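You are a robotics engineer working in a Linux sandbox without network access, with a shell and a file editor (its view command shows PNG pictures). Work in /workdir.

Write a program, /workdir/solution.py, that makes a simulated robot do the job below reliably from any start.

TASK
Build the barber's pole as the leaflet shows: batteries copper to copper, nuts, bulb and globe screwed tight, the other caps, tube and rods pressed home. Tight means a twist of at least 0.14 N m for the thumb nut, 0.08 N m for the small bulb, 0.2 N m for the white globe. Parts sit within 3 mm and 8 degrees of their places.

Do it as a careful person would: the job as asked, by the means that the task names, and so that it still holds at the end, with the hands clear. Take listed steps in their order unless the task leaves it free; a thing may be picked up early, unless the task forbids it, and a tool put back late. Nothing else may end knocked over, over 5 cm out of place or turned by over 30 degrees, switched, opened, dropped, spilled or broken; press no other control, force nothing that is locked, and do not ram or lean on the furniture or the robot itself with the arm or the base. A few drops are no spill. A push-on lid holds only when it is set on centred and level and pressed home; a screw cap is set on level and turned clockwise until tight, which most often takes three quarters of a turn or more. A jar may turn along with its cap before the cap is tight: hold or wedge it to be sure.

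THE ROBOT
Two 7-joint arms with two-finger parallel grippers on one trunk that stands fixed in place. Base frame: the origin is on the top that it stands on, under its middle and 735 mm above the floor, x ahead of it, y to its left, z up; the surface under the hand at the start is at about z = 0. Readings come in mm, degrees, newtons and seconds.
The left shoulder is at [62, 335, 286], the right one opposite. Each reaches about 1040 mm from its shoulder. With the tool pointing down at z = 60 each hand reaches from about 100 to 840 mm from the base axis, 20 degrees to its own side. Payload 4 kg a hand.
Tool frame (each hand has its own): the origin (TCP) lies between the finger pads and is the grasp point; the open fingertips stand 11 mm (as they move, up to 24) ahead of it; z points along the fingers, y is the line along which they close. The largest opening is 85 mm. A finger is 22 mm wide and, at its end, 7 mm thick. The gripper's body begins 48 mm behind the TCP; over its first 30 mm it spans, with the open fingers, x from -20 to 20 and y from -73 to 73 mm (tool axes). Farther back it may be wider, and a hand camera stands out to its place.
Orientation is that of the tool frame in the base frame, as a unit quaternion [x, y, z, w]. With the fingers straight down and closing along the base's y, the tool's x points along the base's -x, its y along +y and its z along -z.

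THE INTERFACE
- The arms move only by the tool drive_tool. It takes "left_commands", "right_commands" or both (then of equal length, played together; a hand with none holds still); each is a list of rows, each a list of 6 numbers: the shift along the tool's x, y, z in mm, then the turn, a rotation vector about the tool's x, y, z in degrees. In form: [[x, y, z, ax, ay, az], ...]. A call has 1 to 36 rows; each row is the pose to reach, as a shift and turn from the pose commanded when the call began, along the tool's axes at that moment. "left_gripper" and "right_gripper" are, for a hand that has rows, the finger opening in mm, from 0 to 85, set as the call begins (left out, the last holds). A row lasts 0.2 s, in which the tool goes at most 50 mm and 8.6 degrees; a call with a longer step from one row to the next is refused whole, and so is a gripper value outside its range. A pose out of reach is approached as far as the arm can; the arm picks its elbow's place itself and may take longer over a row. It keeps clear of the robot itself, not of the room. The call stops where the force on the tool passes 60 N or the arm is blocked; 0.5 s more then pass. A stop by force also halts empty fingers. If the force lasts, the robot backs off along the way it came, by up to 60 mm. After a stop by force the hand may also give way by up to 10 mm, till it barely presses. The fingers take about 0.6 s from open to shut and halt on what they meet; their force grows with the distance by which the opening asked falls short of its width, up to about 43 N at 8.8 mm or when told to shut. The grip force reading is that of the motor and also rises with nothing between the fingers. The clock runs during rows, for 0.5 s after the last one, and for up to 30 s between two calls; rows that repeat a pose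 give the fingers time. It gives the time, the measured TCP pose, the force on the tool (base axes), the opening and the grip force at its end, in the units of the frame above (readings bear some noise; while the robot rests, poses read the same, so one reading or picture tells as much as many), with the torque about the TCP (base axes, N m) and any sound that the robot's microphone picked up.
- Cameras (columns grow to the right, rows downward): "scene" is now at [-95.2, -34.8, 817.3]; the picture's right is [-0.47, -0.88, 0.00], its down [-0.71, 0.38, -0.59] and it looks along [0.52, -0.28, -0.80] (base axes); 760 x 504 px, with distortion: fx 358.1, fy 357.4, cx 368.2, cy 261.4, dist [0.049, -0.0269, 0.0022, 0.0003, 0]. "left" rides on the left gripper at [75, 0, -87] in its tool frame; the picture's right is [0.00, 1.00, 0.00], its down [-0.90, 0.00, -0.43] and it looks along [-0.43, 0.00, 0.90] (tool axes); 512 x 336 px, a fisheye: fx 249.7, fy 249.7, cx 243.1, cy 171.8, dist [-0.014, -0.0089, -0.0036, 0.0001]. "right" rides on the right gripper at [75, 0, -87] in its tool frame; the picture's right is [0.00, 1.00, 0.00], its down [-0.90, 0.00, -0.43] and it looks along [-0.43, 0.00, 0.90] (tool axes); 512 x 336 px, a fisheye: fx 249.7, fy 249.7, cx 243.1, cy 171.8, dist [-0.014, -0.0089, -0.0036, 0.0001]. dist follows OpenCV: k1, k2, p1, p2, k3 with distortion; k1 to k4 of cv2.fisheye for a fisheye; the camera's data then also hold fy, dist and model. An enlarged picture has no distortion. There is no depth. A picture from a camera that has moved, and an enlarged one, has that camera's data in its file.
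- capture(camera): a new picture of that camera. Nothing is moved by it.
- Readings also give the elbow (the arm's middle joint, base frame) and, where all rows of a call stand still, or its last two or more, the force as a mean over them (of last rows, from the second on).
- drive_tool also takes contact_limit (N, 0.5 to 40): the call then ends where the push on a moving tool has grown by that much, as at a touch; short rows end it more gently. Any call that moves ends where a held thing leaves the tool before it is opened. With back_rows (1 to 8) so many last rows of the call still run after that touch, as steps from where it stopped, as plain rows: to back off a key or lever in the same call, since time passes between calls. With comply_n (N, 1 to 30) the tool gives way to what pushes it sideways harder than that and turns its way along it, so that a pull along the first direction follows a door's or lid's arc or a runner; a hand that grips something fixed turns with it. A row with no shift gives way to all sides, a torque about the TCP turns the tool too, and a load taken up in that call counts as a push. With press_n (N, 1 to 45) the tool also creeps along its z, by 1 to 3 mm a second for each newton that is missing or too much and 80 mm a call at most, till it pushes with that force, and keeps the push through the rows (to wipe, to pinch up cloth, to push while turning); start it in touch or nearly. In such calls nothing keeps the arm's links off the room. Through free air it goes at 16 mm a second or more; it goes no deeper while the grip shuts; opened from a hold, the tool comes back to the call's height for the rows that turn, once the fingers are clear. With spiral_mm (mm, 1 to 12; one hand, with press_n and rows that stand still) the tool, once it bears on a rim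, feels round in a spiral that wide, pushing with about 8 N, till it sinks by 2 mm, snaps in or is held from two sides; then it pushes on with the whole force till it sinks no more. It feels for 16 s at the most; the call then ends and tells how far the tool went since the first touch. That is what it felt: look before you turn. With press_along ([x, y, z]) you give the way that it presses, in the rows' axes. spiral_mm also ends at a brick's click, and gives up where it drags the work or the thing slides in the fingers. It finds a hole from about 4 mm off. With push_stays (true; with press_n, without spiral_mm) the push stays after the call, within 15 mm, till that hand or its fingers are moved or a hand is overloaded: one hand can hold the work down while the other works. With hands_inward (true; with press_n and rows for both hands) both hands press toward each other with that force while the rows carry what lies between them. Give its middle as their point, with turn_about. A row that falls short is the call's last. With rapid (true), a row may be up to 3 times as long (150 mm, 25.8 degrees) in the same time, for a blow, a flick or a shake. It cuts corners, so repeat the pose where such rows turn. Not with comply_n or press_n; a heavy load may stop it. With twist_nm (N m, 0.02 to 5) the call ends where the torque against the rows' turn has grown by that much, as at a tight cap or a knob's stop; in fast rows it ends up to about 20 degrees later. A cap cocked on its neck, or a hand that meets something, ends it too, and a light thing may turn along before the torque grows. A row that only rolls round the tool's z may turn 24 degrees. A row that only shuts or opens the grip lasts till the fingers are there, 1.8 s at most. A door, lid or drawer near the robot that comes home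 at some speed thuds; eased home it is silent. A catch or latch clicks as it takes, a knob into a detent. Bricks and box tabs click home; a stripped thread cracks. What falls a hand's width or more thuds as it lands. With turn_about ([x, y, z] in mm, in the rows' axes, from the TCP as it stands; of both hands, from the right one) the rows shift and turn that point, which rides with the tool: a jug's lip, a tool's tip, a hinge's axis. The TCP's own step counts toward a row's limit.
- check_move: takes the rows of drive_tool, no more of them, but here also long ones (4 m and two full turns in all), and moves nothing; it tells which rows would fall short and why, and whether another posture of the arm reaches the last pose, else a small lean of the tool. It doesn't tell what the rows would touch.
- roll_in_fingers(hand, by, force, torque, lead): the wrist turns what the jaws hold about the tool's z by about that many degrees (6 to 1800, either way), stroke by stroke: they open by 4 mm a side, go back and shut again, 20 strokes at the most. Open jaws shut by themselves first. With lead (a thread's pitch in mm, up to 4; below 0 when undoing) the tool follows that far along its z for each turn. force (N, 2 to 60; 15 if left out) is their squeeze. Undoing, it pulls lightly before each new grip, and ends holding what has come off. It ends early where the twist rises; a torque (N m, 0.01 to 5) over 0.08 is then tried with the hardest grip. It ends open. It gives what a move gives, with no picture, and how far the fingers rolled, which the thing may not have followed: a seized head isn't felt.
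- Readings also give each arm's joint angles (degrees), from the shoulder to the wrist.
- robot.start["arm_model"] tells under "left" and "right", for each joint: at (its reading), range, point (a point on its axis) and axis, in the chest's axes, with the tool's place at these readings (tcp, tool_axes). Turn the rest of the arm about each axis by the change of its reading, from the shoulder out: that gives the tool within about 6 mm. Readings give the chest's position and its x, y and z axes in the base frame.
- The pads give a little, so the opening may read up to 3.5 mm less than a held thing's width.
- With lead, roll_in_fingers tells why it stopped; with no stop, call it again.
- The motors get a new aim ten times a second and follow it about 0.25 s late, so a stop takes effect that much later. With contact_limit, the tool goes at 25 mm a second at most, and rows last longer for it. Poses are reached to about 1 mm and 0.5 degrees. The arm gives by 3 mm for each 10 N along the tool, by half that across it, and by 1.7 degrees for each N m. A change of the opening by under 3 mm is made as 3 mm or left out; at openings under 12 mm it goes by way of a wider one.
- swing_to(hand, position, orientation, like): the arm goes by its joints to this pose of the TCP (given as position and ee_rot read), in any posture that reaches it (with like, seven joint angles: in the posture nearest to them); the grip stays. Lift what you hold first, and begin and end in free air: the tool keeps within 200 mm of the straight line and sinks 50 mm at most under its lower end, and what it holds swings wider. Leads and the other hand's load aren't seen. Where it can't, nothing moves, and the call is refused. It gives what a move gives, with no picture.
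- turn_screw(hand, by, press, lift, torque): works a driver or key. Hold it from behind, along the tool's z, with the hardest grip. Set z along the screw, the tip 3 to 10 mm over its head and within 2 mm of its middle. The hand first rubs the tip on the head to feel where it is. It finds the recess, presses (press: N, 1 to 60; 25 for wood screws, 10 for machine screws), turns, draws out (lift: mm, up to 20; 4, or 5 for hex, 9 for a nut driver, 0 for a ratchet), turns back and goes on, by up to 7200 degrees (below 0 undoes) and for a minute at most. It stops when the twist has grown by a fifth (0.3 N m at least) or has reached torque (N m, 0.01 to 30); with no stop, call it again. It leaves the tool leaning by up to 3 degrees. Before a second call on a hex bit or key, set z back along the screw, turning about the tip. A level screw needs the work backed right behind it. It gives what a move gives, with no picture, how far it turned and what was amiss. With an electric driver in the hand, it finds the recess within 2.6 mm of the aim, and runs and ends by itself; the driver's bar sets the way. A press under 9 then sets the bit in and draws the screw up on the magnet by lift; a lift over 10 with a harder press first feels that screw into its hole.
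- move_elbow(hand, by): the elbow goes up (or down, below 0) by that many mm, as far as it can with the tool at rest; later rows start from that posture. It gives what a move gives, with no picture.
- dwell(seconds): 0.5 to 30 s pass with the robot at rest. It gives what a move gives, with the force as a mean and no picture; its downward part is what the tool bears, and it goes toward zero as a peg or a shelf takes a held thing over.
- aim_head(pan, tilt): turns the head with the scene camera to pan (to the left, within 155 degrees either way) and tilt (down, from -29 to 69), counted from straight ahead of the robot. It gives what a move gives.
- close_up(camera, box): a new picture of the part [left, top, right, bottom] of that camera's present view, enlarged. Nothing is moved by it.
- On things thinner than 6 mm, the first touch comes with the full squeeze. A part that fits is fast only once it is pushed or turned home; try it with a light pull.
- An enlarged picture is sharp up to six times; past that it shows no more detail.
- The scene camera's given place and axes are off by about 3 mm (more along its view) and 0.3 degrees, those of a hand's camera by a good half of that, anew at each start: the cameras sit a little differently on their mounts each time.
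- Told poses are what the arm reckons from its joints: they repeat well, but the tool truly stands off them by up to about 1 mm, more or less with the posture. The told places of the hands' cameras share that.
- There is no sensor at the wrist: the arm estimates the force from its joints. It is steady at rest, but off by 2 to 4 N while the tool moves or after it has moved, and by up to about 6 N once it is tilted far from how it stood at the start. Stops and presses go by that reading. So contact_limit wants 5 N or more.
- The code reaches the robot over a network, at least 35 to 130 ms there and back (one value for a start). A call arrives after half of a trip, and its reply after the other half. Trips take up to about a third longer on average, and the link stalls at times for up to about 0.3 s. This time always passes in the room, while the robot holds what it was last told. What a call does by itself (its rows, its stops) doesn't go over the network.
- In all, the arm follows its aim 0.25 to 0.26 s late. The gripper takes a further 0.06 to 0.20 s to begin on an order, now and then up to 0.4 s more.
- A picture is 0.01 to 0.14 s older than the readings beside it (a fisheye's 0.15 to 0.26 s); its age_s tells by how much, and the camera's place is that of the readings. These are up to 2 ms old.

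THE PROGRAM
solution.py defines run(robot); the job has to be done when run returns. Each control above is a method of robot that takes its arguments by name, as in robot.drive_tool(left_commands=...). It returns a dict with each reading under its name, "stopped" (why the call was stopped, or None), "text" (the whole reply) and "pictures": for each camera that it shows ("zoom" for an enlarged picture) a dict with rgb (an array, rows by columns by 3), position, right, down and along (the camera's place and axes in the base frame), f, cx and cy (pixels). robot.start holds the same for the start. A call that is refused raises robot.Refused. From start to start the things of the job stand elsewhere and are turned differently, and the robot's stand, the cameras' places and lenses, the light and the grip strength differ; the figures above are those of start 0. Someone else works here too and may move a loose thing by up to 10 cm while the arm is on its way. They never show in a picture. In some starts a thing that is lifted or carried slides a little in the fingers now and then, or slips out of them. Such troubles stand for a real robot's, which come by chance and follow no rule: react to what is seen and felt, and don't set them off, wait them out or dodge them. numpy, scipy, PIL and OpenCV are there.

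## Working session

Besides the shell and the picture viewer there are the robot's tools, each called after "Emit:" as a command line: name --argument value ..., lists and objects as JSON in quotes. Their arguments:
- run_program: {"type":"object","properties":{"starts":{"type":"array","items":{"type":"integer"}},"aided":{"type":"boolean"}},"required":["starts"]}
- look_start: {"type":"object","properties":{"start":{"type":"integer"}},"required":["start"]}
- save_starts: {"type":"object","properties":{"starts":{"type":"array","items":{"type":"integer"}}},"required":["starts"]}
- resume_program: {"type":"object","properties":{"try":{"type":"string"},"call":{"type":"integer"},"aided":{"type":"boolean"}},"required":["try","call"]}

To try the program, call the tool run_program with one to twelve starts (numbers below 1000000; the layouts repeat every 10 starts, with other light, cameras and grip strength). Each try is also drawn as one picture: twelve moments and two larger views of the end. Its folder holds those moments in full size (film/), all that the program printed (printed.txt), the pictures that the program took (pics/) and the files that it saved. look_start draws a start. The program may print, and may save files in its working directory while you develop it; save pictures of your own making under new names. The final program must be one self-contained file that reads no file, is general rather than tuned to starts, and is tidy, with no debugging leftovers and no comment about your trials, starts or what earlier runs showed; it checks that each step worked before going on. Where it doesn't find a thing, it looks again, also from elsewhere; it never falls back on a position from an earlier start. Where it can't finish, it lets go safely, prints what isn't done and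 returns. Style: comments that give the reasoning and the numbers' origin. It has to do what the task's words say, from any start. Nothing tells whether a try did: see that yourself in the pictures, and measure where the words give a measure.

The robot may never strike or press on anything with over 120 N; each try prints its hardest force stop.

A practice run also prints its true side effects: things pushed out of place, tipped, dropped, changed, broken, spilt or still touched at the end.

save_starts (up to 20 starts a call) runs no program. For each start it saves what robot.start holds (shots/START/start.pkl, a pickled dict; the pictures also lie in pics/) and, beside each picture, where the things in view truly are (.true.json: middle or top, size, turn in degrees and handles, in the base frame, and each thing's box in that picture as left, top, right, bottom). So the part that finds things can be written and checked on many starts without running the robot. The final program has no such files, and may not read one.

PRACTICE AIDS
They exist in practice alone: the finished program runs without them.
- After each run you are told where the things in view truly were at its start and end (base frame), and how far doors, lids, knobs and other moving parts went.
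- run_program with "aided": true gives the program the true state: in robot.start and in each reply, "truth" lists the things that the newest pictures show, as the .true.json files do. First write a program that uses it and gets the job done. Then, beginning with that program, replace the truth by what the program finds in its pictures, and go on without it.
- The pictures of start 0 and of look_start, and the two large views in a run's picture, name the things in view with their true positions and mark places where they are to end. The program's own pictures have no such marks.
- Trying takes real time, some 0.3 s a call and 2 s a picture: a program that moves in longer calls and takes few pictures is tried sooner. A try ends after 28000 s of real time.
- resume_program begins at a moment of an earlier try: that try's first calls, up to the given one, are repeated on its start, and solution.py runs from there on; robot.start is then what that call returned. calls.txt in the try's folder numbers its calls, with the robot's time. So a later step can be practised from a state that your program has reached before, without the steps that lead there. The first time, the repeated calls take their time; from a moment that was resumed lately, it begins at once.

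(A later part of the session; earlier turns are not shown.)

```bash
cd /workdir; ls; ls src dev x; wc -l src/*
```

```text
__pycache__
dev
pics
runs
shots
solution.py
src
src_029
src_041
src_044
src_047
src_048
src_050
src_051
start0
tidy.py
x
dev:
M0.pkl
S.py
circ.py
edges.json
fake.py
k1.py
k2.py
layouts.json
leaf.py
lg.sh
lib0.py
meas.py
mk.sh
mont.py
p49.py
p50.py
p51.py
p52.py
p53.py
res.sh
rz.py
strip.py
sub.py
t1.py
t10.py
t11.py
t12.py
t13.py
t14.py
t15.py
t16.py
t17.py
t18.py
t19.py
t2.py
t20.py
t21.py
t22.py
t23.py
t24.py
t25.py
t26.py
t27.py
t28.py
t3.py
t30.py
t31.py
t32.py
t33.py
t4.py
t40.py
t41.py
t42.py
t43.py
t44.py
t45.py
t46.py
t47.py
t48.py
t49.py
t5.py
t50.py
t6.py
t7.py
t8.py
t9.py
xlib.py

src:
a_base.py
b_arm.py
c_shapes.py
d_parts.py
e_vision.py
f_eyes.py
g_room.py
h_find.py
i_take.py
j_build.py
z_run.py

x:
bulb.py
d1.py
e1.py
e10.py
e11.py
e12.py
e13.py
e14.py
e15.py
e16.py
e17.py
e18.py
e19.py
e2.py
e20.py
e21.py
e22.py
e23.py
e25.py
e26.py
e27.py
e28.py
e29.py
e3.py
e30.py
e4.py
e5.py
e6.py
e7.py
e8.py
e9.py
elbow.py
full.py
res.py
state71.py
    63 src/a_base.py
   264 src/b_arm.py
   124 src/c_shapes.py
   212 src/d_parts.py
   299 src/e_vision.py
    34 src/f_eyes.py
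   194 src/g_room.py
   261 src/h_find.py
   232 src/i_take.py
   355 src/j_build.py
    14 src/z_run.py
  2052 total
```

```bash
cd /workdir; cat src/j_build.py
```

```text
# ----------------------------------------------------------------------------- building

# Where a part is tried, from its measured place.  That is off by up to 1.6 mm, and the tightest fit
# takes a part from 0.5 mm off: three ever wider sunflower patterns with a point to each square mm.
PECKS = [(0.6 * math.sqrt(n) * math.cos(2.4 * k), 0.6 * math.sqrt(n) * math.sin(2.4 * k))
         for k, n in enumerate([*range(7), *range(13), *range(20)])]


class Misfit(Trouble):
    """The part does not fit as it should."""


class Builder(Handler):
    """Puts each part in its place."""

    def over(self, thing, goal):
        """How high the thing in the hand still stands over its goal."""
        return (self.arm.pose @ thing.held)[2, 3] - goal[2, 3]

    def steer(self, rod, seat, goal):
        """A rod pivots in the fingers, and half a degree puts its end beside the socket.  From
        14 mm up, its end shows well against the socket's dark bore.  Returns the socket's pose."""
        arm, grip = self.arm, HOLDS[ROD].tips + 12
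        for _ in range(4):
            tool = arm.pose
            view = self.eyes.picture(carry(goal, [0, 0, seat.rim]), 25)
            pose = tool @ rod.held
            goal, clear = fit(view, [post(8.3, 0, 9.5, bore=5.2)], goal, x=4, y=4,
                              screens=[post(5.8, 0, 160).moved(inv(goal) @ pose)])
            # The near edge of the bore looks like the rod's end: search short of it first.
            tries = [fit(view, [post(5, 0, 6)], tool @ shift(x=x) @ rod.held, frame=tool, screens=[post(5.8, 5, 160)], x=reach, y=3)
                     for x, reach in ((-2.5, 5.5), (6, 3))]
            end, score = tries[0] if tries[0][1] > 0.4 else max(tries, key=lambda entry: entry[1])
            x, y, _ = (inv(pose) @ end)[:3, 3]
            log(' steer %.2f %.2f' % (clear, score), (inv(tool) @ end - rod.held)[:2, 3].round(1), (end - goal)[:2, 3].round(1))
            if min(clear, score) < 0.25:
                raise Trouble("the rod's end or its socket does not show")
            rod.held = rod.held @ shift(z=grip) @ turn(math.degrees(y / grip), math.degrees(-x / grip)) @ shift(z=-grip)
            arm.aim = tool
            if apart(end, goal) < 2 and math.hypot(x, y) < 1.5:
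                break
            self.move(shift(z=seat.rim + 14) @ goal @ inv(rod.held), settle=True)
        return goal

    def press(self, force, rows=6, **options):
        return self.after(self.arm.play([self.arm.aim] * rows, **self.arm.pushing(force), **options))

    def check_work(self, seat):
        """Looks past the part in the hand whether the work still stands where it was measured."""
        base = self.base_of(seat)
        view = self.eyes.picture(carry(base.pose, [0, 0, base.part.level]), base.part.radius + 12)
        pose, score = fit(view, base.part.bodies, base.pose, screens=self.screens(base.pose, base), x=5, y=5)
        log(' work %.2f' % score, (pose - base.pose)[:2, 3].round(1))
        if score < 0.25 or apart(pose, base.pose) > 3:
            raise Trouble("the work has been moved")

    def set_on(self, thing, seat, goal):
        """Brings the thing over its goal and lowers it till it bears there.  If it comes to stand on
        the rim, it feels its way in; where that would bend the work or shift the thing in the
        fingers, it is set down again all round the place instead.  Returns the goal."""
        if thing.part is not COVER:     # the cover hides it all
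            self.check_work(seat)
        for count, (x, y) in enumerate(PECKS[:3 if seat.feels else 5 if thing.part is ROD else None]):
            if count < 2:
                self.mind_slide(thing)
            if thing.part is ROD:
                if self.over(thing, goal) < seat.rim + 10:
                    self.move(shift(z=seat.rim + 14) @ goal @ inv(thing.held), step=15, settle=True)
                goal = self.steer(thing, seat, goal)
            tool = goal @ shift(x, y) @ inv(thing.held)
            if self.over(thing, goal) > seat.clear + 8 > seat.rim + 8:
                self.move(shift(z=seat.clear + 5) @ tool, shift(z=seat.rim + 5) @ tool, step=5, contact_limit=8)
            elif self.over(thing, goal) > seat.rim + 8:
                self.move(shift(z=seat.rim + 5) @ tool, step=5, contact_limit=8)
            else:
                self.move(shift(z=seat.rim + 4 - self.over(thing, goal)) @ self.arm.aim, shift(z=seat.rim + 4) @ tool)
            self.move(shift(z=seat.rests - 2.5) @ tool, step=2, contact_limit=6)
            rep(self.arm, thing.held, goal, 'touch')
            for _ in range(2 * seat.feels):
                if self.over(thing, goal) > seat.rests + 2.5:
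                    self.press(10, rows=3, spiral_mm=4)
                    rep(self.arm, thing.held, goal, 'spiral')
            if thing.part is NUT and thing.fallen and self.over(thing, goal) < seat.rests - 2.2:
                raise Misfit(f"{thing} slides over the thread")
            if self.over(thing, goal) < seat.rests + 2.5:
                return goal
            self.ease()
        raise Misfit(f"{thing} does not go into its place")

    def loose(self):
        """How many push fits have popped out and not snapped in again."""
        return sum(thing.seated for thing in self.things if thing.kind in PUSH_FITS) + self.arm.pops - self.arm.snaps

    def push_home(self, thing, snaps):
        """Push fits take up to 24 N, and the force reads up to 6 N off.  A cocked part can stand just
        as low as one that is home, so it counts only once more than so many snaps have been heard."""
        for force in (16, 24, 32):
            self.press(force)
            rep(self.arm, thing.held, thing.homes[-1], 'press%d' % force)
            self.ease()     # it may pop out again as the arm straightens
            if self.arm.snaps > snaps and self.loose() < 0:
                return
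        if self.arm.snaps == snaps:
            raise Misfit(f"{thing} does not snap in")

    def press_on(self, spot, yaw):
        """Pushes down on a spot with the end of one of the shut fingers."""
        arm, snaps = self.arm, self.arm.snaps
        tool = upright(*spot, yaw) @ DOWN @ shift(0, 3.5, -tip_reach(0))
        self.travel(shift(z=12) @ tool, grip=0)
        self.move(shift(z=-3) @ tool, step=3, contact_limit=6)
        rep(arm, inv(tool), np.eye(4), 'on')
        for force in (18, 26):
            if arm.snaps == snaps:
                self.press(force, rows=4)
                rep(arm, inv(tool), np.eye(4), 'again%d' % force)
        self.ease()
        self.move(shift(z=25) @ tool, step=10)

    def mend(self):
        """Presses home what has popped: the plate and the tube under it, then each rod by its tip."""
        plate = self.built(PLATE)[0].pose
        spots = [(side, 51, 12) for side in (0, 180)] + [(side, 46 + 5 * bool(self.built(GLOBE)), 19) for side in range(45, 360, 90)]
        for side, radius, z in spots * 2:
            if self.loose() > 0:
                spot, yaw = carry(plate @ turn(z=side), [radius, 0, z]), yaw_of(plate) + side
                self.press_on(spot, min(yaw, yaw + 180, key=lambda yaw: abs(wrist_roll(upright(*spot, yaw) @ DOWN))))

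    def free_rolls(self, tool, thing):
        """The widest range of the wrist's roll in which the hand touches nothing round this pose."""
        hold, points = HOLDS[thing.part], self.obstacles(thing)
        points = points[points[:, 2] > tool[2, 3] - tip_reach(hold.width)]
        boxes, rolls = hand_boxes(hold.width + 9, hold.width), range(-140, 141, 10)
        clear = [clearance([tool @ turn(z=wrist_roll(tool) - roll)], boxes, points) > 4 for roll in rolls]
        runs = [[roll for roll, _ in run] for free, run in itertools.groupby(zip(rolls, clear), lambda pair: pair[1]) if free]
        widest = max(runs, key=len, default=[0])
        if len(widest) < 5:
            raise Trouble(f"there is no room to turn {thing}")
        return widest[0], widest[-1]

    def around(self, thing, height):
        """Sets the open hand upright round a thing that stands this high over its goal."""
        hold = HOLDS[thing.part]
        tool = upright(*thing.pose[:3, 3]) @ shift(z=hold.tips + height) @ DOWN @ shift(z=-tip_reach(hold.width))
        self.move(tool @ turn(z=wrist_roll(tool) - wrist_roll(self.arm.aim)), grip=hold.width + 9)

    def tighten_nut(self, nut, seat, afresh):
        """Turns a nut down from where it rests on its thread, till it is tight."""
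        arm, hold = self.arm, HOLDS[NUT]
        pitch, turns, twist = seat.thread
        self.around(nut, seat.rests * afresh)
        tool = arm.pose
        low, high = self.free_rolls(tool, nut)
        log(' rolls', low, high)
        if afresh:      # long strokes with a hard grip are quick
            quick = (turns - 0.3) * 360
            strokes = math.ceil(quick / (high - low))
            for _ in range(strokes):
                arm.roll(wrist_roll(arm.pose) - (low + high + quick / strokes) / 2, grip=hold.width + 9)
                arm.roll(quick / strokes, grip=hold.shut, pitch=pitch)
            rep(arm, inv(tool) @ nut.pose, nut.pose, 'turned')
        arm.roll(wrist_roll(arm.pose) - min(high, (low + high) / 2 + 60), grip=hold.width + 9)
        for _ in range(4):
            stopped = arm.call("roll_in_fingers", hand="right", by=330, force=12, torque=twist, lead=pitch)
            rep(arm, inv(tool) @ nut.pose, nut.pose, 'roll t%.0f' % arm.now['clock'])
            # A rub can raise the twist once.  Tight is what then hardly turns on, but for the give of the pads.
            if stopped and "torque" in stopped and arm.now["fingers rolled"] < 25:
                return
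        raise Misfit(f"{nut} does not come tight")

    def centre(self, thing):
        """Brings the open hand onto the plate's axis.  The rods spring out of their sockets if
        the plate is pushed aside by 1.1 mm, and the arm goes to 0.5 mm only by chance."""
        arm, plate = self.arm, self.built(PLATE)[0]
        for _ in range(4):
            view = self.eyes.picture(carry(plate.pose, [0, 0, 20]), 62)
            screens = self.screens(plate.pose, plate) + [body.moved(inv(plate.pose) @ shift(z=4) @ thing.pose) for body in thing.part.bodies]
            pose, score = fit(view, PLATE.bodies, plate.pose, screens=screens, x=2.5, y=2.5, z=1.5, az=3)
            x, y = (pose - arm.pose)[:2, 3]
            log('  centre %.2f' % score, '%.2f %.2f' % (x, y), (pose - plate.pose)[:3, 3].round(2), '%.1f' % wrap(yaw_of(pose) - yaw_of(plate.pose)))
            if score < 0.25 or math.hypot(x, y) < 0.5:
                return
            arm.play([shift(0.7 * x, 0.7 * y) @ arm.aim] * 4)

    @contextlib.contextmanager
    def steadied(self):
        """The left hand pinches the plate's rim between two rods.  Flat on flat, it takes the plate
        as it stands; and it comes 1 mm low, so that it bears down on the rods rather than pulls."""
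        left, plate = self.left, self.built(PLATE)[0]

        def stations(side, skew):
            rim = carry(plate.pose @ turn(z=side), [48, 0, 8.5])
            heading = wrap(yaw_of(plate.pose) + side + 180 + skew)
            return [left.station_at(rim, heading, tip_reach(5) - depth) for depth in (11, -16)]

        def room(side, skew):       # to the elbow's full bend, and from the wrist to the robot's column
            wrists = [(station[1], carry(left.pose_at(station), [0, 0, -WRIST_BACK])) for station in stations(side, skew)]
            return min(min(reach - 235, 420 - reach, wrist[0] - 40, 40) for reach, wrist in wrists) - abs(skew) / 2

        pinch, ready = stations(*max(itertools.product(range(0, 360, 90), range(-24, 25, 3)), key=lambda way: room(*way)))
        beside = ready + (12, 0, 0, 27)
        log(' steady', pinch.round(), ready.round())
        try:
            if left.go(beside, left_gripper=26) or left.go(ready, step=20, contact_limit=10) or left.go(pinch, step=5, contact_limit=8):
                raise Trouble("the left hand was stopped on its way to the plate")
            lt(self.arm, 'at pinch', left.pose_at(pinch))
            if not 2 < left.fingers(0) < 9:
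                raise Trouble("the left hand did not get hold of the plate")
            lt(self.arm, 'pinched', left.pose_at(pinch))
            yield
        finally:
            lt(self.arm, 'held', left.pose_at(pinch))
            left.fingers(26)
            lt(self.arm, 'opened', left.pose_at(pinch))
            for station, step in ((ready, 10), (beside, 30), (left.PARKED, 40)):
                left.go(station, step)

    def tighten_on_top(self, thing, seat, afresh):
        """Runs a thing on the pole's top down with a light grip.  The rest goes in small steps with
        a firm one, since in a long stroke the tool wanders by a millimetre, and the globe's twist
        grows by 0.08 N m a degree.  The lamp holder turns along at 0.06 N m; pressed onto the
        plate with 19 N, it holds about 0.2 N m."""
        arm, hold, bulb = self.arm, HOLDS[thing.part], thing.part is BULB
        pitch, turns, twist = seat.thread
        self.around(thing, seat.rests * afresh)
        quick = turns * 360 - 18
        strokes = math.ceil(quick / 250) * afresh
        for _ in range(strokes):
            arm.roll(wrist_roll(arm.pose) - quick / strokes / 2, grip=hold.width + 9)
            self.centre(thing)
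            arm.roll(quick / strokes, grip=hold.width - (2.8 if bulb else 4.5), pitch=pitch)
            top(arm, 'stroke')
        for _ in range(4):
            arm.roll(wrist_roll(arm.pose) - 30, grip=hold.width + 9)
            idle = np.mean([arm.nudge(1) for _ in range(8)])
            self.centre(thing)
            arm.fingers(hold.width - 10)
            if bulb:
                self.press(19, rows=3)
                arm.play([arm.aim @ turn(z=angle) for angle in range(5, 46, 5)], **arm.pushing(19))
            felt = []
            while len(felt) < (10 if bulb else 45) and (len(felt) < 3 or np.mean(felt[-3:]) < twist):
                felt.append((arm.nudge(3, **arm.pushing(19)) if bulb else arm.nudge(1)) - idle)
            top(arm, 'idle %.2f felt %s' % (idle, np.round(felt[-8:], 2)) + str(len(felt)))
            self.ease()
            arm.fingers(hold.width + 9)
            if np.mean(felt[-3:]) >= twist:
                return
        raise Trouble(f"{thing} does not come tight")

    def inspect(self, thing):
        """Draws back, and looks whether the thing sits at its goal."""
        arm, part, goal = self.arm, thing.part, thing.pose
        self.move(backed(arm.aim, goal[2, 3] + part.height + 45), settle=True)
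        view = self.eyes.picture(carry(goal, [0, 0, max(part.height - 20, part.height / 2)]), part.radius + 20)
        pose, score = fit(view, part.bodies, goal, frame=level(arm.pose), screens=self.screens(goal, thing), y=2, z=9)
        log(' inspect %.2f' % score, (pose - goal)[:3, 3].round(1), tru(arm, rep.name, goal), self.loose())
        if score < 0.3 or pose[2, 3] > goal[2, 3] + 3.5:
            thing.seated = False
            raise Trouble(f"{thing} does not sit in its place")

    def fetch(self, thing, seat):
        """Measures the seat and brings the thing over it.  Returns its goal."""
        if self.carried:
            yaw = yaw_of(thing.pose)
            goal = self.sight(seat, tilt_and_yaw(self.arm.aim)[1])
            goal = nearest(goal, thing.part, yaw) if thing.part.period else upright(*goal[:3, 3], yaw)
        else:
            goal = self.built(seat.support)[0].pose @ seat.place
            if thing.astray:
                self.set_up(thing, goal)
            goal = nearest(goal, thing.part, yaw_of(thing.pose))
            grasp, put = self.planned(thing, goal)
            goal = nearest(self.sight(seat, tilt_and_yaw(put)[1]), thing.part, yaw_of(goal))
            self.locate(thing, tilt_and_yaw(grasp)[1])
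            goal = self.take(thing, goal)
        thing.homes[1:] = [shift(z=seat.rests) @ goal]
        self.travel(shift(z=seat.clear + thing.part.room) @ goal @ inv(thing.held))
        return goal

    def mount(self, thing, seat):
        afresh = not thing.seated
        goal = self.fetch(thing, seat) if afresh else thing.pose
        with self.steadied() if seat.on_top else contextlib.nullcontext():
            if afresh:
                snaps = self.arm.snaps
                goal = self.set_on(thing, seat, goal)
                if thing.kind in PUSH_FITS:
                    self.push_home(thing, snaps)
                self.let_go(thing)
                thing.pose, thing.seated = goal, True
            if seat.thread:
                (self.tighten_on_top if seat.on_top else self.tighten_nut)(thing, seat, afresh)
        self.inspect(thing)
        thing.built = True
        if self.built(PLATE):
            self.mend()

    def regroup(self, thing, seat, trouble):
        """Gets the hand clear after a trouble.  A part that has fallen and then does not fit is
        taken to be upside down; any other may have shifted in the fingers, and the second time is taken anew."""
        misfit = isinstance(trouble, Misfit)
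        thing.misfits += misfit
        flip = misfit and thing.fallen and thing.kind in UPSIDE_DOWN
        self.ease()
        if not self.carried:
            self.arm.fingers(max(thing.hold.open + 6, self.arm.opening))
            thing.seated = thing.seated and not flip
            thing.astray = not thing.seated
        self.after(self.arm.go(shift(z=seat.rim + 8 if self.carried else 40) @ self.arm.aim, step=20))
        thing.flipped = thing.flipped or flip
        if self.carried and (thing.flipped or thing.astray or misfit and thing.misfits == 2 and thing.kind is not ROD):
            self.set_aside(thing)

    def step(self, seat):
        """One step of the leaflet.  A slip is no fault of the way it was tried, and counts for less."""
        thing = min((thing for thing in self.things if thing.kind is seat.part and not thing.built),
                    key=lambda thing: apart(thing.pose, self.built(FOOT)[0].pose))
        rep.name = NAMES[thing.kind]
        patience, last = 10, None
        while patience > 0 and not thing.built:
            log('==', SEATS.index(seat), thing, '#%d t%.0f' % (self.arm.robot.n, self.arm.now['clock']))
            try:
                if last:
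                    self.regroup(thing, seat, last)
                self.mount(thing, seat)
            except Trouble as trouble:
                log('TROUBLE', trouble, thing.pose[:3, 3].round(), tru(self.arm, rep.name, thing.pose))
                print(f"{trouble}.")
                patience, last = patience - (1 if isinstance(trouble, Lost) else 3), trouble
        if not thing.built:
            raise Trouble(f"{thing} could not be put in its place")

    def get_ready(self):
        arm = self.arm
        self.left.set_out()
        arm.go(backed(arm.aim, 400))
        arm.swing(self.survey_pose(*self.SURVEY[0]))
        self.take_stock()
        foot, cover = (next(thing for thing in self.things if thing.part is part) for part in (FOOT, COVER))
        foot.pose, foot.built = nearest(foot.pose, FOOT, yaw_of(cover.pose)), True      # the foot is the same both ways round
        self.map_table(foot)
        self.calibrate(foot)

    def withdraw(self):
        """Sets down what the hand still holds, and takes the hand away."""
        with contextlib.suppress(Trouble):
            self.ease()
            if self.carried:
                self.set_aside(self.carried)
        with contextlib.suppress(Trouble):
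            self.arm.fingers(max(self.arm.opening, 40))
            self.travel(self.survey_pose(*self.SURVEY[1]))
```

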